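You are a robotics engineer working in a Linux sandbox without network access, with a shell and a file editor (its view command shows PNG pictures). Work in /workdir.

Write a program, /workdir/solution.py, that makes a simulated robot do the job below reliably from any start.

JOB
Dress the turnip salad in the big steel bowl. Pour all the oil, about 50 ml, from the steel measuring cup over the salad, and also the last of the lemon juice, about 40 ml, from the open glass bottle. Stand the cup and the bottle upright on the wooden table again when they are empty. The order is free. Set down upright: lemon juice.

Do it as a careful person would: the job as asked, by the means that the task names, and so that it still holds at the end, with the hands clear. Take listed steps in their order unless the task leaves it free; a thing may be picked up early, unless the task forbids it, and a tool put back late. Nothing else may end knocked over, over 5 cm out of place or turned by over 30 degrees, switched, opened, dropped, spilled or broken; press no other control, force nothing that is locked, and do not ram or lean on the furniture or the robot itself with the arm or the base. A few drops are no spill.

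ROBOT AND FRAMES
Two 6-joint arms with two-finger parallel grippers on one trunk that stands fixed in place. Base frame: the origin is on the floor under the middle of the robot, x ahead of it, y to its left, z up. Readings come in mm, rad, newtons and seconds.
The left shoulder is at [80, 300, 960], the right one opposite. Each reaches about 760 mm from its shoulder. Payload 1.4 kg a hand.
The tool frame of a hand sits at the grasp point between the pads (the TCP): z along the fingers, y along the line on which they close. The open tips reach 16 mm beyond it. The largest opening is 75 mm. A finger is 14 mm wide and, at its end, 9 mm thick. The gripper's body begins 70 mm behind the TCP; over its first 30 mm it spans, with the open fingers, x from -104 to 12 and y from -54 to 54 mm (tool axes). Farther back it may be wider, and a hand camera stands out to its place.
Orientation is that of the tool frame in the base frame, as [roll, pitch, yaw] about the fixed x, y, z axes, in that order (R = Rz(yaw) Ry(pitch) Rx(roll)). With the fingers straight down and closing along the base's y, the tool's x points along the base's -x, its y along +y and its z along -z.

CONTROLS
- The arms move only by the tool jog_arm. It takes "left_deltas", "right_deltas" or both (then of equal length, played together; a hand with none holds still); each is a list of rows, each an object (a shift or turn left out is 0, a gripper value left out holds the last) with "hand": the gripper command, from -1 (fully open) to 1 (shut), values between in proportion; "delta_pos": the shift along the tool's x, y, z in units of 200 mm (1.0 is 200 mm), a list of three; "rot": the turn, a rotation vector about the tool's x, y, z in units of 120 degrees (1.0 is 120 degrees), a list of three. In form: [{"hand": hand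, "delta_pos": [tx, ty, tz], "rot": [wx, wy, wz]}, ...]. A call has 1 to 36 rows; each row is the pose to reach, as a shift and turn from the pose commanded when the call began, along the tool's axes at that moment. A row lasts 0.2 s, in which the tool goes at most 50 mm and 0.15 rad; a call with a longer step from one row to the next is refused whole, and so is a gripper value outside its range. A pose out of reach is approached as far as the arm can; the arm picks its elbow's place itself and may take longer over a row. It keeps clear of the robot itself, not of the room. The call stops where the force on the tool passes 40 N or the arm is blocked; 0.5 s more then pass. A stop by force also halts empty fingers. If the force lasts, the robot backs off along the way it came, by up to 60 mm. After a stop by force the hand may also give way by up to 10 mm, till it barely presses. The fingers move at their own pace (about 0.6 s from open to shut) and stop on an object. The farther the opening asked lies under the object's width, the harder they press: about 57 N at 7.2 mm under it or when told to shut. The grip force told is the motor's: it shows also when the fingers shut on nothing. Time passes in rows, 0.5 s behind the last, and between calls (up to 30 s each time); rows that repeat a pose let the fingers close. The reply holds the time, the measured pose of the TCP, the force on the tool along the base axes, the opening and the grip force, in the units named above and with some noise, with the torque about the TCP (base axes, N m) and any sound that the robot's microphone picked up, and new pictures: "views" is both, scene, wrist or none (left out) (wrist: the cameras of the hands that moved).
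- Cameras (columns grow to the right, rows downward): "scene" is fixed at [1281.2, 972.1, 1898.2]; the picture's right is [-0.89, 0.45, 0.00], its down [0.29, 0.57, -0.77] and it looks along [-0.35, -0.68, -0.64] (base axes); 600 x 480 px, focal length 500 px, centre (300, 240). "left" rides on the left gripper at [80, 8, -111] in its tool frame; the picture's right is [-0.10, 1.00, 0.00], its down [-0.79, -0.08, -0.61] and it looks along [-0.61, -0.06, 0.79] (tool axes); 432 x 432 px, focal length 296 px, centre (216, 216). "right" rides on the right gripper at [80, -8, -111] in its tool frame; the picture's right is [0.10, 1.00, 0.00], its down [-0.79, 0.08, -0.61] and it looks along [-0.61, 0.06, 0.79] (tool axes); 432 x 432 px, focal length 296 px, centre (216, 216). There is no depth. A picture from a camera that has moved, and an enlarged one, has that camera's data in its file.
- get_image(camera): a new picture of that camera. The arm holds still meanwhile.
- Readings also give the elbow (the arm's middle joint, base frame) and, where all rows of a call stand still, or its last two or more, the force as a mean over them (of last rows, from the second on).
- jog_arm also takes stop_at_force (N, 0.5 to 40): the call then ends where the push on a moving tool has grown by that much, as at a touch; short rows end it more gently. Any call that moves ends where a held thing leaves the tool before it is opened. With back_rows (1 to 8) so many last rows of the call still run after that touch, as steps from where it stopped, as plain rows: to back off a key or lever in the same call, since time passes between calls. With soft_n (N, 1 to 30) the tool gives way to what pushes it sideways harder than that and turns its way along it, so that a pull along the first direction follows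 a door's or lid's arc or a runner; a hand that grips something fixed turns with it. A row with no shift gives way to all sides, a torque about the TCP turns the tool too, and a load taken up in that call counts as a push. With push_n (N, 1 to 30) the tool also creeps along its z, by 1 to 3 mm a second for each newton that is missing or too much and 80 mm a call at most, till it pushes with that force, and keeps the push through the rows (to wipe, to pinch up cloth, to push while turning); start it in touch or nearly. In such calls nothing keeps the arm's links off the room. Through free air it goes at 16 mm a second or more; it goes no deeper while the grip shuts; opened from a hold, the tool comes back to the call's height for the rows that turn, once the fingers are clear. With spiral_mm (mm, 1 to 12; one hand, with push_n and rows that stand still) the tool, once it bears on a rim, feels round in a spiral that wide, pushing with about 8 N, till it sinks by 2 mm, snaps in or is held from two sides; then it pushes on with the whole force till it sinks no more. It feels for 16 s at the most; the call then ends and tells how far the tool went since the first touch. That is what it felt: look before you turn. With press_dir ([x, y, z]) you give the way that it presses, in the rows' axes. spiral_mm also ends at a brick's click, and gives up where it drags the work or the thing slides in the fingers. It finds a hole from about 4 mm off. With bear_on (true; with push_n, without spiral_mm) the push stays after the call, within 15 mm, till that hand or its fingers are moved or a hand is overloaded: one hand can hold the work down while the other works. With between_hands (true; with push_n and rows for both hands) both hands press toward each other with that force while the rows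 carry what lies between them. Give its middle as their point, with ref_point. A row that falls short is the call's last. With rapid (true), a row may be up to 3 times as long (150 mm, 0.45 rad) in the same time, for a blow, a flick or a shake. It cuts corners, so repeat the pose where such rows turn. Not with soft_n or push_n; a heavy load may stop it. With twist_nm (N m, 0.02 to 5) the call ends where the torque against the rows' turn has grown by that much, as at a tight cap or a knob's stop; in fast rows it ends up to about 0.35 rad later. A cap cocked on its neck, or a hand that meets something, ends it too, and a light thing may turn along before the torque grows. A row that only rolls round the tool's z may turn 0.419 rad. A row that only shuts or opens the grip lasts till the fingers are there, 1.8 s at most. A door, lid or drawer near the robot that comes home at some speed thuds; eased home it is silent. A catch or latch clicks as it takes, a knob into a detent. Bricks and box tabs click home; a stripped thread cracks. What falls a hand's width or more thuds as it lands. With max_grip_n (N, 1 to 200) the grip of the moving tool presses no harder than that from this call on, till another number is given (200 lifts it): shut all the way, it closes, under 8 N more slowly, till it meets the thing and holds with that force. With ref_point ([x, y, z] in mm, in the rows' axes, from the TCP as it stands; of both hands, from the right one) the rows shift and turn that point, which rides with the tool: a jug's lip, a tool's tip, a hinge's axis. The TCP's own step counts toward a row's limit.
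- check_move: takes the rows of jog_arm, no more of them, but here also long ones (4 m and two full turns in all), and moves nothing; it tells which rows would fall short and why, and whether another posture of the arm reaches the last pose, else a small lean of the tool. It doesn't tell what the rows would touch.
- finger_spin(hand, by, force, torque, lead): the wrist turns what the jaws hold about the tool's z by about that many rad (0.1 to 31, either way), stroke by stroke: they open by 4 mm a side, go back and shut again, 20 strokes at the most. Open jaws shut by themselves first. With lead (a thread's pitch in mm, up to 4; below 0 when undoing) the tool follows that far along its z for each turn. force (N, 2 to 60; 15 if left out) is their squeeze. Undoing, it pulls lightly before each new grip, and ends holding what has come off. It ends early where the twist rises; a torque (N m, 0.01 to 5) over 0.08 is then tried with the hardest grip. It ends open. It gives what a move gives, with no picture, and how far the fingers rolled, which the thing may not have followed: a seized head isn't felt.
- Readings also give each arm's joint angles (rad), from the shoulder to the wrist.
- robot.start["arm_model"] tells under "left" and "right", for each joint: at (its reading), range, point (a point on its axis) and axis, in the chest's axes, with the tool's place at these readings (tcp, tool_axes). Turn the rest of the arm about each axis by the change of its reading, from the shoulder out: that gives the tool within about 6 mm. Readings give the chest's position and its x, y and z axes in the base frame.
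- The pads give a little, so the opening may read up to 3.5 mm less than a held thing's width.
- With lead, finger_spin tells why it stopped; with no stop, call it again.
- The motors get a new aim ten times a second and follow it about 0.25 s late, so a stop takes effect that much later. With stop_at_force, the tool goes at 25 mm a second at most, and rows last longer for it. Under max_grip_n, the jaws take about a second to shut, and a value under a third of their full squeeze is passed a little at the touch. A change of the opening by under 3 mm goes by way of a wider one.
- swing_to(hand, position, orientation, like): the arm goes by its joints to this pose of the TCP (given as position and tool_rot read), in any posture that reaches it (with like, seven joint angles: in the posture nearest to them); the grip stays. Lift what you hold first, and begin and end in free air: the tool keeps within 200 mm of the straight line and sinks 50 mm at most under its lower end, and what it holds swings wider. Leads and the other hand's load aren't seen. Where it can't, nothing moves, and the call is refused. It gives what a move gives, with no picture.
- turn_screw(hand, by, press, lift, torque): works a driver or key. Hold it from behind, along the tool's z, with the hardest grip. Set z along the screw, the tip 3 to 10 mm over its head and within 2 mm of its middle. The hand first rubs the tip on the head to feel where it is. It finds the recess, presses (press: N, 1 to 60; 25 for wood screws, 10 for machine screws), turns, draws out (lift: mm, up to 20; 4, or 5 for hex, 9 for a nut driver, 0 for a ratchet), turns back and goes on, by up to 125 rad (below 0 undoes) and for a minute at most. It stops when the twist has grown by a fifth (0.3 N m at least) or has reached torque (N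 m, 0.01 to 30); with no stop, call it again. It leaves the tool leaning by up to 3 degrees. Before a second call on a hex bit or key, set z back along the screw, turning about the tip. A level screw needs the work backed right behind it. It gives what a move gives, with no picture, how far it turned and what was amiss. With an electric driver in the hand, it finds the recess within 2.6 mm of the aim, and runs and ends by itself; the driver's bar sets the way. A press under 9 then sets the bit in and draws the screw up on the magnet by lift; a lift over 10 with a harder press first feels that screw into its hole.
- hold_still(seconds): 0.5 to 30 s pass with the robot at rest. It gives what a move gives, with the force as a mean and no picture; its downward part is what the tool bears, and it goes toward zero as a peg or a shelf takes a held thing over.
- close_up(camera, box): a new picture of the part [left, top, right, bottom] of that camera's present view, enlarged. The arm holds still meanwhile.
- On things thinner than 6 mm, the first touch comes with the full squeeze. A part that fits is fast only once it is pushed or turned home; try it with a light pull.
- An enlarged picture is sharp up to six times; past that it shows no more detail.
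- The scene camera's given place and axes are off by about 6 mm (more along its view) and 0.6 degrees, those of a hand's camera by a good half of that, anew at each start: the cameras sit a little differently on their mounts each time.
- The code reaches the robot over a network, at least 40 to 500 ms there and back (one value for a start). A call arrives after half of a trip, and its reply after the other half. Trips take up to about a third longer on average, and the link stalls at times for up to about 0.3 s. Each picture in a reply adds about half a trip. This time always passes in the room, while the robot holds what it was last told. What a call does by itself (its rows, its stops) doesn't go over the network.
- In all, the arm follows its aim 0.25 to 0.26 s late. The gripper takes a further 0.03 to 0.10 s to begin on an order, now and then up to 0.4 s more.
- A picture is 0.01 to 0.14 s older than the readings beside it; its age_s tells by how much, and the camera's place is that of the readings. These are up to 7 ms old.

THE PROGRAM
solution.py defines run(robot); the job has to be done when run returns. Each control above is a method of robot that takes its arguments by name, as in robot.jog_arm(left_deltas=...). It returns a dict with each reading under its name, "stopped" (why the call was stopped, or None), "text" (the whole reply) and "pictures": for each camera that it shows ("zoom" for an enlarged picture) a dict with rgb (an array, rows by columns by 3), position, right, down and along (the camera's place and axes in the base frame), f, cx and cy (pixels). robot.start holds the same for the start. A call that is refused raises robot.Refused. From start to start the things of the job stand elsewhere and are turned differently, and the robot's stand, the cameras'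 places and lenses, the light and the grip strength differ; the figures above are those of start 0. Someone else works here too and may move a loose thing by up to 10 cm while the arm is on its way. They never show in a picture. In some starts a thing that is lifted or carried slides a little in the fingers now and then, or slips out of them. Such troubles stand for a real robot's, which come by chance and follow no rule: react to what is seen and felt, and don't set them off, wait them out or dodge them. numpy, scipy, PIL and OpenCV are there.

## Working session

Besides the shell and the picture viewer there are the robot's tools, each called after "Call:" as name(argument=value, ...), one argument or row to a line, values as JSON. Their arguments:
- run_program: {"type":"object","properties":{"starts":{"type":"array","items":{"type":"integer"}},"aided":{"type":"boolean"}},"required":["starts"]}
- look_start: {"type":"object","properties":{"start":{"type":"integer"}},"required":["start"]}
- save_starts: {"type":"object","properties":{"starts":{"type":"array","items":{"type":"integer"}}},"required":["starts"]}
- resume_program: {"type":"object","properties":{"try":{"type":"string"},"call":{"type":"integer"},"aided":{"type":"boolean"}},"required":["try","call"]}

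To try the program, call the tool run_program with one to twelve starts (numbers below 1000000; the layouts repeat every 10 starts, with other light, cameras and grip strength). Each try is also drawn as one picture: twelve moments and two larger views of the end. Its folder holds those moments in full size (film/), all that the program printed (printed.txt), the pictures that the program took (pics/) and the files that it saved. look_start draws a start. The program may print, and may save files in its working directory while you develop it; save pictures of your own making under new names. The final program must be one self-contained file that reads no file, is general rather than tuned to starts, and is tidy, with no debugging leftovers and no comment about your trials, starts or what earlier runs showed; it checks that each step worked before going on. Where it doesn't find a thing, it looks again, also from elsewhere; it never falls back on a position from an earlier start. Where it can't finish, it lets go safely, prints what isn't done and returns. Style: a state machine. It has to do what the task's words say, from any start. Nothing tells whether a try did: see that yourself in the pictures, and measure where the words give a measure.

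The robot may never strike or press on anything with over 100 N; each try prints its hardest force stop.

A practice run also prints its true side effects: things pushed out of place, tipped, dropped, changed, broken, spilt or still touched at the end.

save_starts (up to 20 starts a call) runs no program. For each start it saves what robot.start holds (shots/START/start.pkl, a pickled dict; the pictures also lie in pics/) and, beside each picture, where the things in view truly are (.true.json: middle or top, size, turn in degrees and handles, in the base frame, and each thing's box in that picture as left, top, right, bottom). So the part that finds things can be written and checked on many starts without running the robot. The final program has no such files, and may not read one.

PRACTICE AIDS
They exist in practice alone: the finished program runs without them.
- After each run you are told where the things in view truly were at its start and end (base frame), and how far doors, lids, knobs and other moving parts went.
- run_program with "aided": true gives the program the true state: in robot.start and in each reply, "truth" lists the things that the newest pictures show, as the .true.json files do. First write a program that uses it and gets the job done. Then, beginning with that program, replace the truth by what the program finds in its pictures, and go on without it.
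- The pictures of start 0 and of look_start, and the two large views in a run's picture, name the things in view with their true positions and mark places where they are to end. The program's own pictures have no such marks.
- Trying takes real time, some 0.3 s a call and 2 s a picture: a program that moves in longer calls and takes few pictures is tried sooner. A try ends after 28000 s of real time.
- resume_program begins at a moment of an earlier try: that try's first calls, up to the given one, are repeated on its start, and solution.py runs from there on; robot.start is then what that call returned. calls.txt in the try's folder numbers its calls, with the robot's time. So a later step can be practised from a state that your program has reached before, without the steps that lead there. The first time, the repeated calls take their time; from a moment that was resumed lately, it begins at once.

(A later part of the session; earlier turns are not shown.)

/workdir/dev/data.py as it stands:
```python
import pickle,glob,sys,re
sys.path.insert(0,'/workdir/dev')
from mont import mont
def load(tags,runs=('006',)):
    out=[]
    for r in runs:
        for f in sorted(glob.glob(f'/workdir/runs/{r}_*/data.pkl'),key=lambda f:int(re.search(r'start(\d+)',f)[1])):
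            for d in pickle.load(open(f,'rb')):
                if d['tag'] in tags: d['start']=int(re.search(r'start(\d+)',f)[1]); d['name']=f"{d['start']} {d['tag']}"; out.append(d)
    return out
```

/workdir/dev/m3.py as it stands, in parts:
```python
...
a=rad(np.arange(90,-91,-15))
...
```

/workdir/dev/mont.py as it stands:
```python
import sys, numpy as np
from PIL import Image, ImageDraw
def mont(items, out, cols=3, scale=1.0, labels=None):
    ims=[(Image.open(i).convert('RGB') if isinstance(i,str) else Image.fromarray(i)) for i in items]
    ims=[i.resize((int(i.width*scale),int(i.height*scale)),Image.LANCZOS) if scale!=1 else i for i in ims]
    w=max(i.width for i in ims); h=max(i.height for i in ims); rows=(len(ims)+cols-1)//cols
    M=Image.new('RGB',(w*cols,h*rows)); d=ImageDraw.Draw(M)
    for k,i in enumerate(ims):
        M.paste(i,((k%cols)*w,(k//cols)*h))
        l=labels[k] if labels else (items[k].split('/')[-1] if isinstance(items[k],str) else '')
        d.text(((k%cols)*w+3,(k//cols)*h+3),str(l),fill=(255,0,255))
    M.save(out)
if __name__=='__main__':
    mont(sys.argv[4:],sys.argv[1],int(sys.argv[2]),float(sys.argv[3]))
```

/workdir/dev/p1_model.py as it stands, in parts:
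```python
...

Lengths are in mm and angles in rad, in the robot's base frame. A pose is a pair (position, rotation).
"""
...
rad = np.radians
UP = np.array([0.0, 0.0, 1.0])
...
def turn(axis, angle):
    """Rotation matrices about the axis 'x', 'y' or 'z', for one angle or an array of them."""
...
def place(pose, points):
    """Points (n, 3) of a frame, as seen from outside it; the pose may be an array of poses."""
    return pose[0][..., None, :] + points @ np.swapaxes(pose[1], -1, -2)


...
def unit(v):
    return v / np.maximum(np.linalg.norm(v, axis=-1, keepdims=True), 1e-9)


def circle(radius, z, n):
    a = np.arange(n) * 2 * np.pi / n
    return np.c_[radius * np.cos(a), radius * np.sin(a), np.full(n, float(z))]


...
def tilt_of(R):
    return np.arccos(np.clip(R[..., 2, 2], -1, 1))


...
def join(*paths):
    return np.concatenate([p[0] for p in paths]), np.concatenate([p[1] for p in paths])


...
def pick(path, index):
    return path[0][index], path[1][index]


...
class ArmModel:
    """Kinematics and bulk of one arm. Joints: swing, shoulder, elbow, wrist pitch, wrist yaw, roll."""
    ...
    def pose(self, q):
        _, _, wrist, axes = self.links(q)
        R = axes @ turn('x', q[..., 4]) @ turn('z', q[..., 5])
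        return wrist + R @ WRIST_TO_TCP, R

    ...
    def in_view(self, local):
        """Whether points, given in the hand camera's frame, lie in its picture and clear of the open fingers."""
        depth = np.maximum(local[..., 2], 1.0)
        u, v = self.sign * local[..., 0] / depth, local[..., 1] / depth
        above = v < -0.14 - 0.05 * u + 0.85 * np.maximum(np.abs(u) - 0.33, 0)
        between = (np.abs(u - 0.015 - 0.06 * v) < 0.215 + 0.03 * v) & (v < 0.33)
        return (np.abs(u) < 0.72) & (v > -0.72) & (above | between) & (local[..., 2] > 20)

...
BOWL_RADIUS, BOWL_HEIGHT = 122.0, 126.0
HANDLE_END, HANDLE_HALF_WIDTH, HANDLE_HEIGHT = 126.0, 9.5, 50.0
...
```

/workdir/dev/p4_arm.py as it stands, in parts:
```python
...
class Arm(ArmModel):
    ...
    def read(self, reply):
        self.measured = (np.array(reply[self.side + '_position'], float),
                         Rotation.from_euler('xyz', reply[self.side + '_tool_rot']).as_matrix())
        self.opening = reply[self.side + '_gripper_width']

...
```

```bash
cd /workdir
cd dev; cat > p3_vision.py <<'EOF'


# ---------------------------------------------------------------- seeing

class View:
    """A picture with its camera. For a hand's camera, the part that the fingers may cover counts as unseen."""

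    def __init__(self, picture, arm=None, shift=0.0):
        self.pose = np.asarray(picture['position']) + shift, np.c_[picture['right'], picture['down'], picture['along']]
        self.focal, self.centre = picture['f'], np.array([picture['cx'], picture['cy']])
        self.rgb = np.ascontiguousarray(picture['rgb'], np.float32) / 255
        self.size = np.array(self.rgb.shape[1::-1])
        self.free = np.ones(self.rgb.shape[:2], np.float32)
        if arm:
            self.free *= arm.in_view(100 * self.rays(1))
        self.fields = {}

    def rays(self, step):
        u, v = np.meshgrid(*[(np.arange(0.5, n, step) - c) / self.focal for n, c in zip(self.size, self.centre)])
        return np.dstack([u, v, np.ones_like(u)])

    def points_at_height(self, z, step):
        rays = self.rays(step).reshape(-1, 3) @ self.pose[1].T
        along = (z - self.pose[0][2]) / np.where(np.abs(rays[:, 2]) < 0.02, np.inf, rays[:, 2])
        return (self.pose[0] + along[:, None] * rays)[along > 0]

    def project(self, points):
        local = (points - self.pose[0]) @ self.pose[1]
        return self.centre + self.focal * local[..., :2] / np.maximum(local[..., 2:], 1.0)

    def pixels_per_mm(self, point):
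        return self.focal / max((point - self.pose[0]) @ self.pose[1][:, 2], 30.0)

    @staticmethod
    def sample(image, pixels):
        flat = (pixels - 0.5).astype(np.float32).reshape(-1, pixels.shape[-2], 2)
        parts = [cv2.remap(image, flat[i:i + 30000], None, cv2.INTER_LINEAR) for i in range(0, len(flat), 30000)]
        return np.concatenate(parts).reshape(pixels.shape[:-1] + image.shape[2:])

    def at(self, image, pose, points):
        return self.sample(image, self.project(place(pose, points)))

    @cached_property
    def gradients(self):
        lab = cv2.GaussianBlur(cv2.cvtColor(self.rgb, cv2.COLOR_RGB2Lab) * np.float32([1, 1.5, 1.5]), (0, 0), 1.0)
        return cv2.Scharr(lab, -1, 1, 0) / 32, cv2.Scharr(lab, -1, 0, 1) / 32

    @cached_property
    def warmth(self):
        """About 0 for steel, and well above it for wood, salad and oil."""
        red, _, blue = cv2.split(cv2.GaussianBlur(self.rgb, (0, 0), 1.0))
        return (red - blue) / (red + blue + 0.1)

    @cached_property
    def greenness(self):
        red, green, blue = cv2.split(cv2.GaussianBlur(self.rgb, (0, 0), 0.6))
        return (green - 0.7 * red - 0.3 * blue) / (red + green + blue + 0.15)

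    def edges(self, spread):
        """The edges' directions as doubled angles, scaled by the contrast nearby and spread over so many pixels."""
        if spread not in self.fields:
            gx, gy = self.gradients
            power = (gx * gx + gy * gy).sum(-1)
            scale = np.sqrt(power + 1e-6) * (np.sqrt(cv2.GaussianBlur(power, (0, 0), 5)) + 1.0)
            field = np.dstack([(gx * gx - gy * gy).sum(-1), 2 * (gx * gy).sum(-1)]) * (self.free / scale)[..., None]
            self.fields[spread] = cv2.GaussianBlur(field, (0, 0), spread) * float(np.sqrt(1 + spread ** 2 / 2))
        return self.fields[spread]

    def trace(self, pose, outline):
        """The pixels of an outline's points, and its normals there."""
        pixels = self.project(place(pose, outline[0]))
        ahead = unit(self.project(place(pose, outline[0] + outline[1])) - pixels)
        return pixels, ahead[..., ::-1] * [-1, 1]

    def edge_strength(self, pixels, normals, spread):
        field, nx, ny = self.sample(self.edges(spread), pixels), normals[..., 0], normals[..., 1]
        return field[..., 0] * (nx * nx - ny * ny) + field[..., 1] * 2 * nx * ny

    def match(self, pose, outline, spread, least_seen=0.7):
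        """How much of the outline's visible part lies on edges, from about 0 to 1."""
        pixels, normals = self.trace(pose, outline)
        seen = np.maximum(self.sample(self.free, pixels).mean(-1), least_seen)
        return np.tanh(self.edge_strength(pixels, normals, spread)).mean(-1) / seen

    def snap(self, poses, outline, width, height, height_slack, lean_slack):
        """Draw the poses onto the edges within width pixels of the outline, and toward standing upright."""
        position, R = poses
        slack = np.array([300, 300, height_slack, lean_slack, lean_slack, 1.0])
        for width in np.geomspace(max(width, 2.5), 2.5, 10):
            pixels, normals = self.trace((position, R), outline)
            offsets = np.linspace(-width, width, 15)
            across = pixels[..., None, :] + offsets[:, None] * normals[..., None, :]
            strength = np.maximum(self.edge_strength(across, normals[..., None, :], 0.7 if width < 9 else 1.5), 0)
            pull = strength ** 3 * np.exp(-2.5 * (offsets / width) ** 2) + 1e-4
            miss = (pull * offsets).sum(-1) / pull.sum(-1)
            weight = np.tanh(3 * pull.max(-1)) / (1 + (2.5 * miss / width) ** 2) / (0.5 * width) ** 2
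            points = place((position, R), outline[0])
            local = (points - self.pose[0]) @ self.pose[1]
            depth = np.maximum(local[..., 2:], 1.0)
            slope = np.concatenate([normals, -(normals * local[..., :2]).sum(-1, keepdims=True) / depth], -1)
            slope = slope @ self.pose[1].T * self.focal / depth
            J = np.concatenate([slope, np.cross(points - position[:, None], slope)], -1)
            astray = np.zeros((len(position), 6))
            astray[:, 2], astray[:, 3:] = position[:, 2] - height, np.cross(UP, R[..., 2])
            normal_matrix = np.einsum('kni,kn,knj->kij', J, weight, J) + np.diag(slack ** -2.0)
            target = np.einsum('kni,kn->ki', J, weight * miss) - astray / slack ** 2
            step = np.linalg.solve(normal_matrix, target[..., None])[..., 0]
            position, R = position + step[:, :3], Rotation.from_rotvec(step[:, 3:]).as_matrix() @ R
        return position, R


def hoop(radius, z, n):
    """An outline is a pair: points, and short steps along the line from each."""
    points = circle(radius, z, n)
    return points, np.cross(UP, points) * 0.1 / radius


def polyline(corners, n):
    corners = np.asarray(corners, float)
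    length = np.r_[0, np.cumsum(np.linalg.norm(np.diff(corners, axis=0), axis=1))]
    s = (np.arange(n) + 0.5) / n * length[-1]
    here, ahead = [np.stack([np.interp(t, length, c) for c in corners.T], -1) for t in (s, s + 0.1)]
    return here, ahead - here


def disc(radius, z):
    return np.concatenate([circle(radius * k / 3, z, 6 * k) for k in (1, 2, 3)])
EOF
cat > t_ring.py <<'EOF'
from functools import cached_property
exec(open('/workdir/dev/p1_model.py').read()+open('/workdir/dev/p2_plan.py').read()+open('/workdir/dev/p3_vision.py').read())
from data import *
D=load(['overb','overbz','tileR'])
D=[d for d in D if d['start'] in (0,1,2,3,7,8)]
ims=[]
for d in D:
    v=View(d['pic']); ims+= [d['pic']['rgb'],np.dstack([np.clip(v.greenness*1200+60,0,255).astype(np.uint8)]*3)]
mont(ims,'/workdir/v/a.png',6,0.55)
EOF
python t_ring.py
```

```text
(no output)
```

View /workdir/v/a.png

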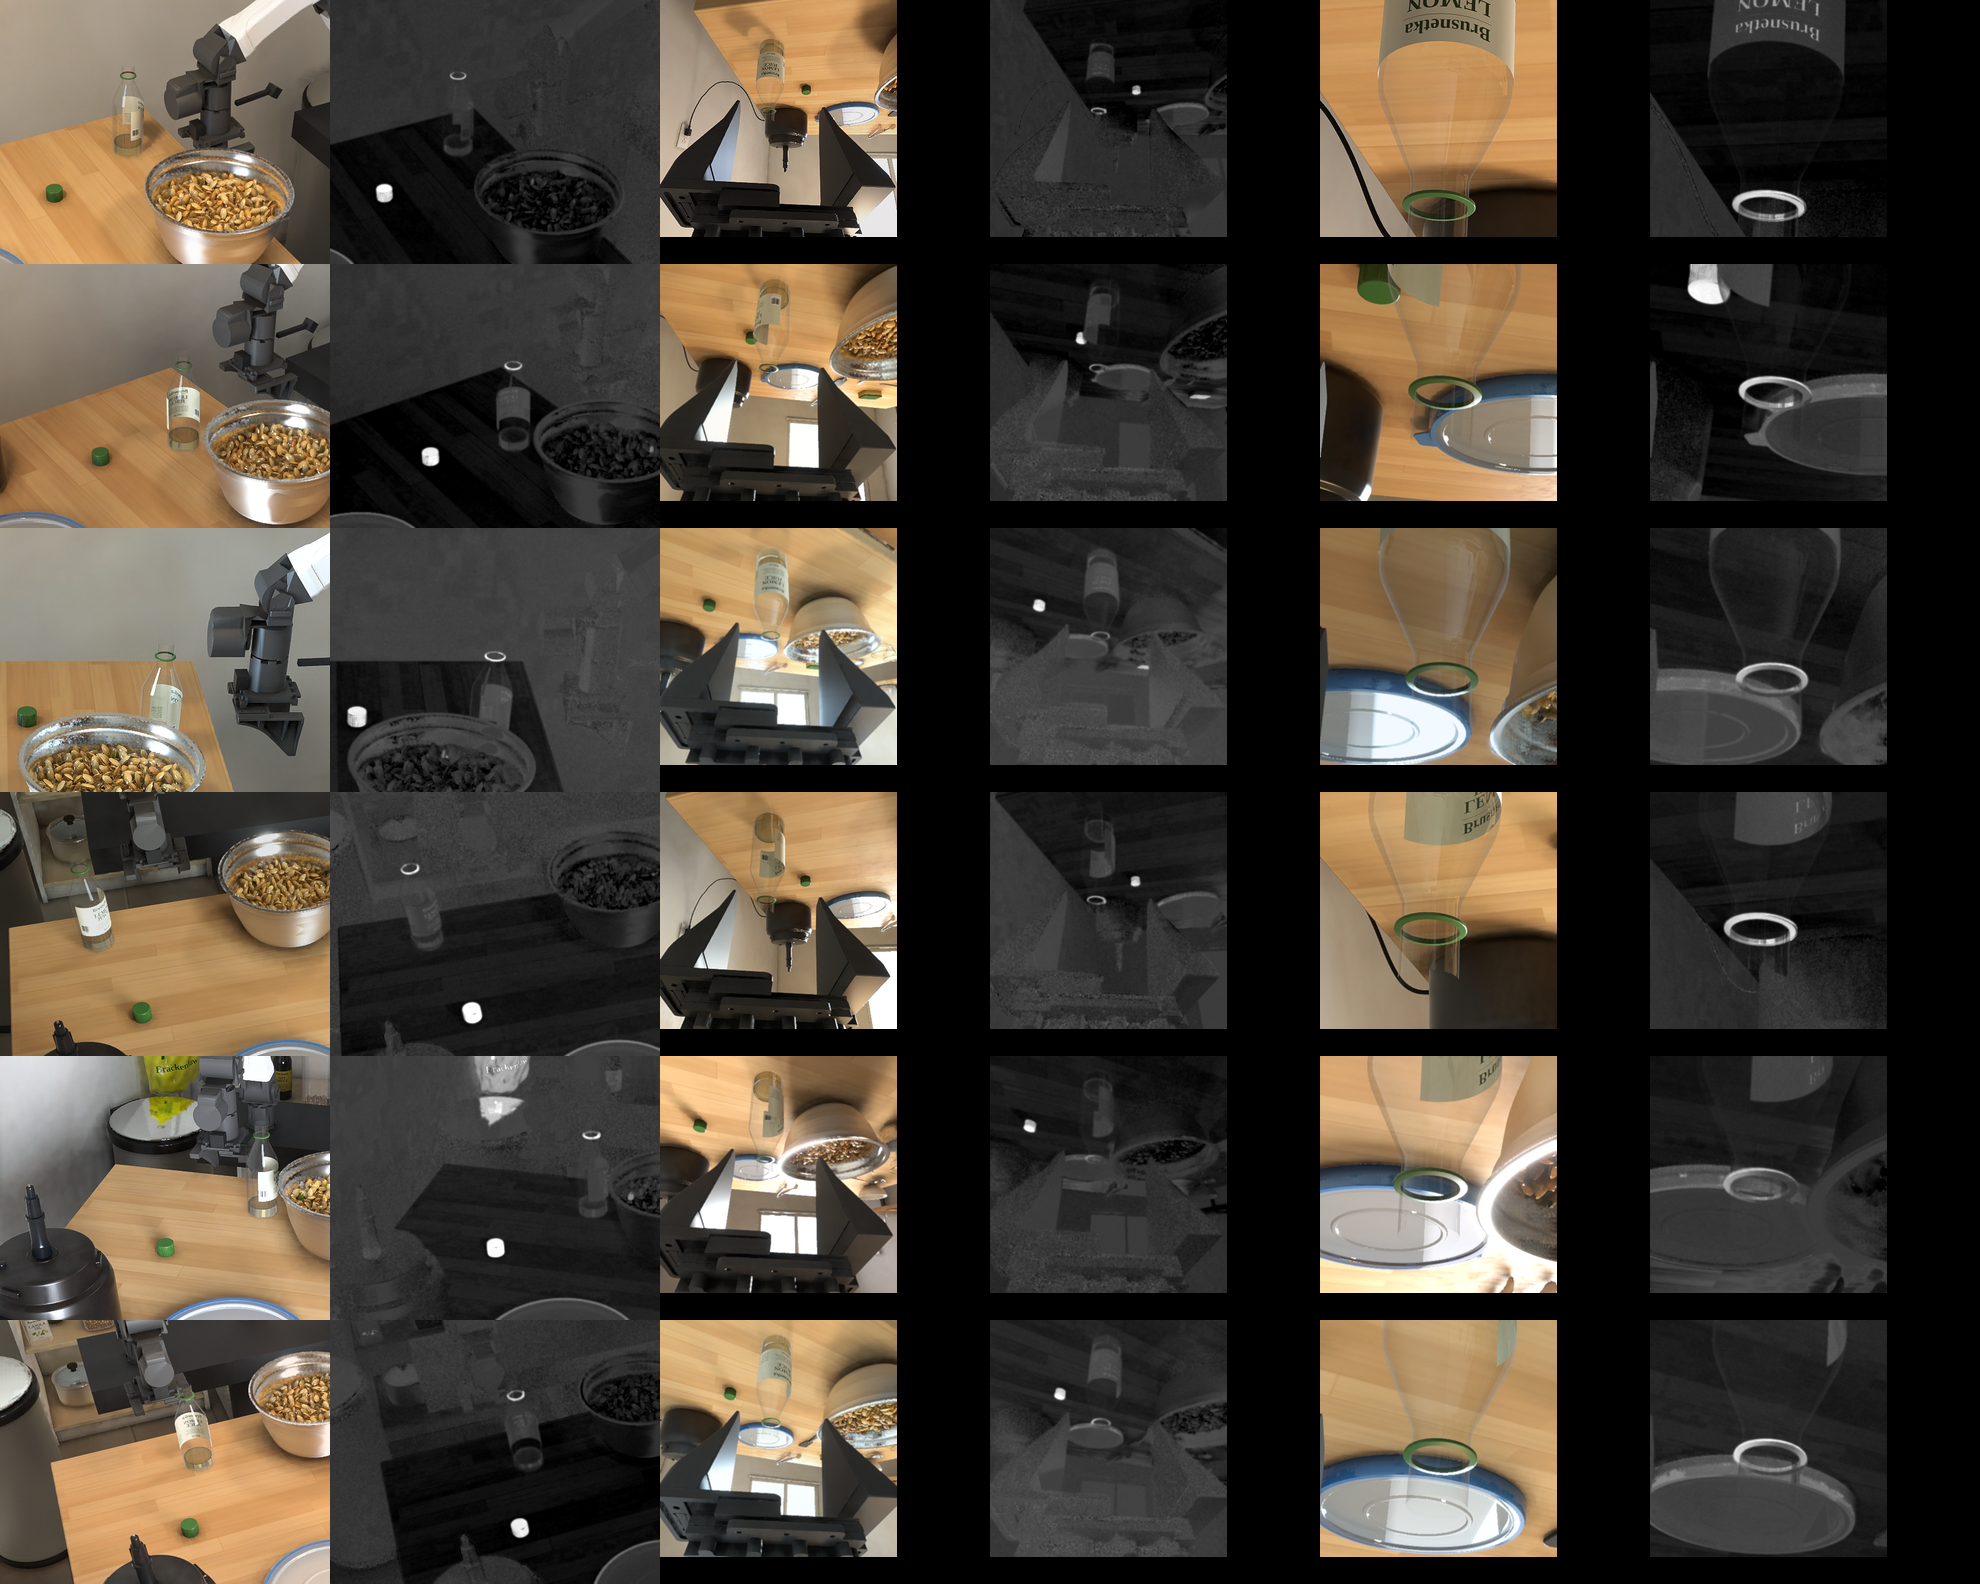

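```bash
cd /workdir/dev; cat > p3b_find.py <<'EOF'


def ramp(value, low, high):
    return np.clip((value - low) / (high - low), 0, 1)


class Appearance:
    """How a thing shows in pictures: a level circle to search for, further outlines, and its colours."""
    radius = height = 0.0
    details = ()

    def __init__(self):
        self.circle = hoop(self.radius, self.height, 64)
        self.outline = join(self.circle, *self.details)

    def colours(self, view, poses):
        raise NotImplementedError

    def turned(self, view, poses):
        return poses

    def score(self, view, poses, spread):
        return np.minimum(view.match(poses, self.circle, spread), 1) * self.colours(view, poses)

    def spread(self, view, foot):
        return float(np.clip(np.round(self.radius * view.pixels_per_mm(foot + self.height * UP) / 14), 1, 8))

    def search(self, view, near, reach, height_slack, lean_slack):
        """The likeliest poses within reach of a place on the table, best first, and their scores."""
        spread = self.spread(view, near)
        heights = near[2] + self.height + height_slack * np.array([-1.2, 0, 1.2])
        feet = np.concatenate([view.points_at_height(z, 1.5 * spread) for z in heights]) - self.height * UP
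        feet = feet[np.linalg.norm((feet - near)[:, :2], axis=1) < reach]
        if not len(feet):
            return []
        upright = feet, np.eye(3)
        score = view.match(upright, pick(self.circle, slice(0, None, 3)), spread) + self.colours(view, upright)
        best = []
        while len(best) < 10 and np.isfinite(score.max()):
            best.append(feet[np.argmax(score)])
            score[np.linalg.norm(feet - best[-1], axis=1) < self.radius / 2] = -np.inf
        poses = np.array(best), np.tile(np.eye(3), (len(best), 1, 1))
        poses = view.snap(poses, self.circle, 3 * spread, near[2], height_slack, lean_slack)
        poses = view.snap(self.turned(view, poses), self.outline, 2 * spread, near[2], height_slack, lean_slack)
        score = self.score(view, poses, max(0.7, spread / 4))
        return [(pick(poses, i), score[i]) for i in np.argsort(-score)]


class BowlLook(Appearance):
    radius, height = BOWL_RADIUS, BOWL_HEIGHT - 1.5
    details = (hoop(113, BOWL_HEIGHT - 1, 48),)

    def colours(self, view, poses):
        """Salad is yellow and full of edges."""
        gx, gy = view.gradients
        rough = cv2.GaussianBlur(np.hypot(gx[..., 0], gy[..., 0]), (0, 0), 3)
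        salad = (ramp(rough, 1.0, 2.5) * ramp(view.warmth, 0.15, 0.3)).astype(np.float32)
        return ramp(view.at(salad, poses, disc(70, self.height - 10)).mean(-1), 0.1, 0.45)


class CupLook(Appearance):
    radius, height = 39.3, 51.5
    handle = polyline([(x, y, HANDLE_HEIGHT) for x, y in (
        (48, 8.2), (80, 8.2), (100, 9.2), (115, 10.1), (121, 8.3), (124.5, 4), (125.3, 0),
        (124.5, -4), (121, -8.3), (115, -10.1), (100, -9.2), (80, -8.2), (48, -8.2))], 48)
    details = (handle,)

    def greyness(self, view, poses, points):
        """How much less warm than the table's wood the points are."""
        wood = np.percentile(view.at(view.warmth, poses, circle(95, 0, 12)), 75, axis=-1, keepdims=True)
        return ramp(view.at(view.warmth, poses, points) / np.maximum(wood, 0.12), 0.9, 0.55).mean(-1)

    def colours(self, view, poses):
        return ramp(self.greyness(view, poses, disc(32, self.height)), 0.1, 0.45)

    def handle_score(self, view, poses, spread):
        blade = np.array([(x, y, HANDLE_HEIGHT) for x in range(52, 120, 11) for y in (-4, 4)])
        return view.match(poses, self.handle, spread) * (0.5 + 0.5 * self.greyness(view, poses, blade))

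    def turned(self, view, poses):
        R = poses[1][:, None] @ turn('z', rad(np.arange(0, 360, 1.5)))
        score = self.handle_score(view, (poses[0][:, None], R), min(self.spread(view, poses[0][0]), 3.0))
        return poses[0], R[np.arange(len(R)), score.argmax(1)]

    def score(self, view, poses, spread):
        return np.sqrt(np.maximum(super().score(view, poses, spread), 0) * ramp(self.handle_score(view, poses, spread), 0, 1))


class BottleLook(Appearance):
    """The glass hardly shows, but the green ring on its neck does, and so do the label and the juice."""
    radius, height = 15.5, 165.0
    details = (hoop(27.3, 21, 32), hoop(27.3, 3.5, 32))

    def colours(self, view, poses):
        inside, on, outside = [view.at(view.greenness, poses, circle(r, self.height, 16)) for r in (6, 13.8, 22)]
        return ramp(ramp(on - np.maximum(inside, outside), 0.005, 0.035).mean(-1), 0.1, 0.75)
EOF
cat > vis.py <<'EOF'
from functools import cached_property
import sys,time
sys.path.insert(0,'/workdir/dev')
exec(''.join(open(f'/workdir/dev/{p}.py').read() for p in ('p1_model','p2_plan','p3_vision','p3b_find')))
from data import *
np.set_printoptions(precision=1,suppress=True,linewidth=200)
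def draw(d,v,P,col=(255,0,255),im=None):
    if im is None: im=np.ascontiguousarray(d['pic']['rgb']).copy()
    for u in v.project(P)-0.5:
        if abs(u).max()<5000: cv2.circle(im,tuple(int(round(c*8)) for c in u),8,col,-1,cv2.LINE_AA,3)
    return im
def view(d): return View(d['pic'],ArmModel(d['side']) if d['side'] else None)
EOF
cat > t_find.py <<'EOF'
from vis import *
L={'bowl':BowlLook(),'cup':CupLook(),'bottle':BottleLook()}
which=sys.argv[1]; tags=sys.argv[2].split(','); ims=[];lab=[]
rs=np.random.default_rng(1)
for d in load(tags,sys.argv[3].split(',') if len(sys.argv)>3 else ('006',)):
    v=view(d); tp=(d['bowl'],np.eye(3)) if which=='bowl' else d[which]; t=time.time()
    hand=bool(d['side'])
    near=tp[0]+np.r_[rs.normal(0,30,2),rs.normal(0,8)]
    r=L[which].search(v,near,400 if not hand else 250,15,rad(4) if hand else rad(1))
    if not r: print(d['name'],'none'); continue
    p,s=r[0]; other=[x[1] for x in r if np.linalg.norm(v.project(x[0][0]+L[which].height*UP)-v.project(p[0]+L[which].height*UP))>L[which].radius*.5*v.pixels_per_mm(p[0])]
    yaw=np.degrees(np.arctan2(*(tp[1].T@p[1])[1::-1,0]))
    print('%-11s'%d['name'],'score %.2f next %.2f'%(s,max(other+[0])),'err',p[0]-tp[0],'tilt %.1f'%np.degrees(tilt_of(p[1])),'yaw %.0f'%yaw if which=='cup' else '','col %.2f'%L[which].colours(v,(p[0][None],p[1][None]))[0],'%.1fs'%(time.time()-t))
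    ims.append(draw(d,v,place(p,L[which].outline[0][::2]))); lab.append(d['name'])
mont(ims[:36],'/workdir/v/a.png',6,0.55 if ims[0].shape[1]>500 else .72,lab)
EOF
python t_find.py bowl scene,sbowl2,hbowl > o1.txt & python t_find.py cup tileL,scup,overm,tileR; wait; cat o1.txt
```

```text
0 tileL     score 0.89 next 0.31 err [10.6 12.1 -6.9] tilt 0.3 yaw -0 col 1.00 1.4s
0 tileR     score 0.32 next 0.26 err [-156.6 -402.9  -11.3] tilt 1.4 yaw -35 col 1.00 0.5s
0 scup      score 0.93 next 0.21 err [12.4 13.8 -4.7] tilt 0.4 yaw -0 col 1.00 0.5s
0 overm     score 0.88 next 0.41 err [ 4.4  4.8 14.3] tilt 3.1 yaw -1 col 1.00 0.6s
1 tileL     score 0.90 next 0.41 err [12.2  3.1  5.1] tilt 0.1 yaw -0 col 1.00 1.1s
1 tileR     score 0.29 next 0.24 err [  79.1 -353.8    0.7] tilt 0.1 yaw 103 col 1.00 0.4s
1 scup      score 0.94 next 0.22 err [16.2  5.7  8.9] tilt 0.3 yaw -0 col 1.00 0.5s
1 overm     score 0.87 next 0.37 err [8.2 8.5 7.5] tilt 2.9 yaw 5 col 1.00 0.4s
2 tileL     score 0.92 next 0.38 err [ 26.   16.7 -14.8] tilt 1.5 yaw 0 col 1.00 1.0s
2 tileR     score 0.30 next 0.29 err [ -44.7 -446.8   -9.9] tilt 0.7 yaw -51 col 1.00 0.4s
2 scup      score 0.93 next 0.38 err [ 26.3  17.  -14.4] tilt 1.6 yaw 0 col 1.00 0.5s
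2 overm     score 0.88 next 0.45 err [11.4  3.9  5.1] tilt 2.6 yaw -2 col 1.00 0.7s
3 tileL     score 0.70 next 0.38 err [  8.1 -12.2  19.1] tilt 0.6 yaw 2 col 1.00 0.8s
3 tileR     score 0.40 next 0.37 err [-168.7 -190.7   -3.8] tilt 0.1 yaw -11 col 1.00 0.5s
3 scup      score 0.77 next 0.38 err [  9.1 -12.6  19.6] tilt 0.5 yaw 2 col 1.00 0.6s
3 overm     score 0.90 next 0.25 err [ 21.  -11.6  10.9] tilt 4.7 yaw -0 col 1.00 0.4s
4 tileL     score 0.92 next 0.34 err [  1.1 -13.9  20.2] tilt 0.3 yaw -0 col 1.00 1.1s
4 tileR     score 0.27 next 0.21 err [  21.8 -382.    10.4] tilt 0.8 yaw 35 col 1.00 0.4s
4 scup      score 0.91 next 0.27 err [  2.6 -11.9  23.1] tilt 0.5 yaw -0 col 1.00 0.5s
4 overm     score 0.87 next 0.39 err [7.2 0.2 5.1] tilt 0.7 yaw -3 col 1.00 0.6s
5 tileL     score 0.91 next 0.19 err [12.3 -0.3 11.7] tilt 0.1 yaw 1 col 1.00 0.9s
5 tileR     score 0.27 next 0.24 err [  60.2 -303.5    6.2] tilt 0.4 yaw 1 col 1.00 0.4s
5 scup      score 0.92 next 0.33 err [15.2  4.4 17. ] tilt 0.4 yaw 0 col 1.00 0.5s
5 overm     score 0.83 next 0.24 err [ -3.5 -12.1  -5.3] tilt 3.9 yaw 2 col 1.00 0.4s
6 tileL     score 0.90 next 0.36 err [  9.3 -18.4  10.1] tilt 0.4 yaw 0 col 1.00 1.0s
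6 tileR     score 0.30 next 0.29 err [ 122.9 -408.   -16.5] tilt 0.5 yaw -140 col 1.00 0.4s
6 scup      score 0.92 next 0.33 err [ 10.9 -17.   12. ] tilt 0.6 yaw 0 col 1.00 0.5s
6 overm     score 0.88 next 0.39 err [17.3  9.3 16.7] tilt 4.3 yaw 3 col 1.00 0.6s
7 tileL     score 0.91 next 0.36 err [ 2.3  5.2 -0.2] tilt 0.7 yaw -1 col 1.00 1.0s
7 tileR     score 0.35 next 0.27 err [  55.2 -333.6   13.4] tilt 0.8 yaw 139 col 1.00 0.5s
7 scup      score 0.93 next 0.33 err [7.9 5.2 3.1] tilt 0.9 yaw -1 col 1.00 0.6s
7 overm     score 0.86 next 0.44 err [ -1.9  -0.1 -14.8] tilt 2.4 yaw 3 col 1.00 0.5s
8 tileL     score 0.82 next 0.43 err [10.3 -5.3 13.6] tilt 0.6 yaw 1 col 1.00 0.9s
8 tileR     score 0.41 next 0.34 err [ -46.6 -304.7   34.7] tilt 1.7 yaw 9 col 1.00 0.4s
8 scup      score 0.86 next 0.27 err [14.7 -8.  16.5] tilt 0.2 yaw 1 col 1.00 0.7s
8 overm     score 0.88 next 0.37 err [19.1 -4.8  5.9] tilt 4.1 yaw -0 col 1.00 0.5s
10 tileL    score 0.90 next 0.31 err [11.1  4.5 -0.7] tilt 0.3 yaw 0 col 1.00 1.1s
10 tileR    score 0.27 next 0.25 err [-197.7 -267.7   -2.8] tilt 0.5 yaw -98 col 1.00 0.4s
10 scup     score 0.91 next 0.35 err [10.8  6.6  1.1] tilt 0.5 yaw -0 col 1.00 0.5s
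10 overm    score 0.90 next 0.38 err [ 4.4  5.8 15.2] tilt 3.2 yaw -1 col 1.00 0.5s
11 tileL    score 0.91 next 0.31 err [ 4.1  7.5 15.9] tilt 0.5 yaw 1 col 1.00 0.9s
11 tileR    score 0.34 next 0.32 err [  10.1 -332.5    1.1] tilt 0.3 yaw 150 col 1.00 0.3s
11 scup     score 0.92 next 0.32 err [ 3.6 13.5 20.8] tilt 0.4 yaw 1 col 1.00 0.4s
11 overm    score 0.89 next 0.37 err [10.2  4.6 11.8] tilt 3.3 yaw 6 col 1.00 0.4s
12 tileL    score 0.26 next 0.26 err [3.8 1.1 0.6] tilt 0.4 yaw -97 col 1.00 0.9s
12 tileR    score 0.25 next 0.20 err [-144.1 -360.4   -9.5] tilt 0.1 yaw 15 col 1.00 0.4s
12 scup     score 0.30 next 0.27 err [ 5.2  0.5 -1.3] tilt 0.8 yaw -96 col 1.00 0.5s
12 overm    score 0.83 next 0.49 err [ 8.2 -1.7  3.1] tilt 2.2 yaw 1 col 1.00 0.7s
0 scene     score 0.72 next 0.27 err [16.5 18.7 -5.4] tilt 1.2  col 1.00 0.6s
0 hbowl     score 0.68 next 0.58 err [ 85.5 -25.   -8. ] tilt 7.9  col 1.00 0.2s
0 sbowl2    score 0.84 next 0.18 err [ 12.3  12.7 -12.6] tilt 1.5  col 1.00 0.3s
0 hbowl     score 0.75 next 0.56 err [63.7 20.4 20.6] tilt 8.3  col 1.00 0.2s
0 sbowl2    score 0.85 next 0.19 err [  9.7   8.  -16.5] tilt 1.5  col 1.00 0.3s
1 scene     score 0.75 next 0.22 err [16.2 12.3 13.2] tilt 0.1  col 1.00 0.4s
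1 hbowl     score 0.79 next 0.38 err [  0.9 -10.8  12.2] tilt 4.8  col 1.00 0.3s
1 sbowl2    score 0.81 next 0.12 err [10.2  4.   4.3] tilt 0.1  col 1.00 0.5s
1 hbowl     score 0.89 next 0.54 err [-2.   3.5 -0.7] tilt 0.4  col 1.00 0.3s
1 sbowl2    score 0.86 next 0.25 err [9.7 3.1 4.3] tilt 0.3  col 1.00 0.4s
2 scene     score 0.76 next 0.18 err [ 28.4  29.9 -14.3] tilt 1.3  col 1.00 0.4s
2 hbowl     score 0.84 next 0.49 err [ 7.6 -2.2 14.5] tilt 2.4  col 0.98 0.3s
2 sbowl2    score 0.86 next 0.20 err [ 27.2  16.1 -24.2] tilt 1.1  col 1.00 0.4s
2 hbowl     score 0.63 next 0.07 err [40.4  2.6  1.2] tilt 5.8  col 0.88 0.3s
2 sbowl2    score 0.88 next 0.18 err [ 27.2  16.1 -24.2] tilt 1.1  col 1.00 0.4s
3 scene     score 0.62 next 0.31 err [-6.  -8.1  6.8] tilt 0.6  col 1.00 0.4s
3 hbowl     score 0.80 next 0.33 err [ 11.9 -26.1  28.7] tilt 4.7  col 1.00 0.3s
3 sbowl2    score 0.82 next 0.26 err [ -7.3 -10.8   3.9] tilt 1.5  col 1.00 0.4s
3 hbowl     score 0.91 next 0.26 err [13.5 -3.   3.5] tilt 1.5  col 1.00 0.3s
3 sbowl2    score 0.81 next 0.24 err [ 12.1 -11.4  17.5] tilt 0.9  col 1.00 0.4s
4 scene     score 0.69 next 0.25 err [  0.1 -14.7  21.6] tilt 0.3  col 1.00 0.4s
4 hbowl     score 0.78 next 0.35 err [ 3.9 -9.8  6. ] tilt 0.8  col 1.00 0.2s
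4 sbowl2    score 0.81 next 0.17 err [-14.4 -60.4 -10.9] tilt 1.7  col 1.00 0.4s
4 hbowl     score 0.83 next 0.55 err [ -9.2   4.1 -14.9] tilt 2.6  col 1.00 0.3s
4 sbowl2    score 0.81 next 0.19 err [  1.4 -11.8  22.7] tilt 0.6  col 1.00 0.4s
5 scene     score 0.64 next 0.24 err [15.4  2.8 13.9] tilt 0.2  col 1.00 0.4s
5 hbowl     score 0.80 next 0.47 err [-15.7 -11.8  -2.5] tilt 4.3  col 1.00 0.3s
5 sbowl2    score 0.74 next 0.25 err [  0.7 -41.7 -18.6] tilt 1.1  col 1.00 0.4s
5 hbowl     score 0.55 next 0.27 err [-11.   -0.5 -18.5] tilt 4.2  col 0.63 0.2s
5 sbowl2    score 0.78 next 0.26 err [15.5  5.3 14.4] tilt 0.2  col 1.00 0.4s
6 scene     score 0.69 next 0.31 err [ 13.9 -13.8  15.7] tilt 0.1  col 1.00 0.4s
6 hbowl     score 0.66 next 0.56 err [ 82.7 -25.    3.5] tilt 6.7  col 1.00 0.3s
6 sbowl2    score 0.81 next 0.13 err [  9.7 -24.3   7.1] tilt 0.9  col 1.00 0.4s
6 hbowl     score 0.72 next 0.34 err [ 2.6 -7.  -8.3] tilt 2.5  col 0.82 0.3s
6 sbowl2    score 0.83 next 0.16 err [ 13.9 -14.8  13.7] tilt 0.8  col 1.00 0.4s
7 scene     score 0.69 next 0.22 err [8.8 4.8 1.9] tilt 0.6  col 1.00 0.4s
7 hbowl     score 0.80 next 0.29 err [ -4.6  -3.  -14.9] tilt 2.5  col 1.00 0.3s
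7 sbowl2    score 0.83 next 0.10 err [ 2.4  5.4 -2.6] tilt 0.6  col 1.00 0.3s
7 hbowl     score 0.42 next 0.20 err [ 9.4 -5.9  1.3] tilt 1.6  col 0.48 0.2s
7 sbowl2    score 0.83 next 0.08 err [ 1.1  5.1 -3.4] tilt 0.5  col 1.00 0.4s
8 scene     score 0.75 next 0.34 err [-4.8  2.3  1.3] tilt 0.3  col 1.00 0.3s
8 hbowl     score 0.67 next 0.21 err [ 17.2 -10.3   6. ] tilt 1.7  col 1.00 0.2s
8 sbowl2    score 0.83 next 0.27 err [-20.1   3.9 -12.8] tilt 1.1  col 1.00 0.4s
8 hbowl     score 0.61 next 0.14 err [25.4 12.5  0.4] tilt 3.4  col 0.81 0.3s
8 sbowl2    score 0.82 next 0.32 err [4.2 1.3 5.1] tilt 0.3  col 1.00 0.4s
10 scene    score 0.73 next 0.25 err [14.1  5.7 -4.2] tilt 0.4  col 1.00 0.3s
10 hbowl    score 0.82 next 0.41 err [ 6.6 -3.1 17.7] tilt 3.6  col 1.00 0.3s
10 sbowl2   score 0.81 next 0.24 err [14.5  0.2 -8.5] tilt 0.3  col 1.00 0.4s
10 hbowl    score 0.68 next 0.42 err [21.4 11.   7. ] tilt 2.8  col 1.00 0.3s
10 sbowl2   score 0.86 next 0.24 err [13.7  4.4 -6.1] tilt 0.4  col 1.00 0.4s
11 scene    score 0.70 next 0.27 err [ 3.5  4.4 14.8] tilt 0.4  col 1.00 0.4s
11 hbowl    score 0.60 next 0.20 err [ 36.1 -20.6   3.3] tilt 4.9  col 0.90 0.3s
11 sbowl2   score 0.83 next 0.24 err [ 3.2  2.4 12.2] tilt 0.5  col 1.00 0.5s
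11 hbowl    score 0.61 next 0.39 err [2.  0.3 3.3] tilt 1.3  col 0.71 0.3s
11 sbowl2   score 0.85 next 0.25 err [ 2.4  9.6 16.3] tilt 0.3  col 1.00 0.4s
12 scene    score 0.70 next 0.29 err [2.9 8.  0.1] tilt 0.8  col 1.00 0.4s
12 hbowl    score 0.81 next 0.33 err [ 4.3 -9.3 12. ] tilt 2.1  col 1.00 0.2s
12 sbowl2   score 0.55 next 0.29 err [ 5.3  3.7 -6.6] tilt 0.5  col 1.00 0.4s
12 hbowl    score 0.89 next 0.47 err [16.6  9.  17.7] tilt 3.5  col 1.00 0.2s
12 sbowl2   score 0.88 next 0.27 err [ 6.3  2.5 -7.9] tilt 0.4  col 1.00 0.4s
```

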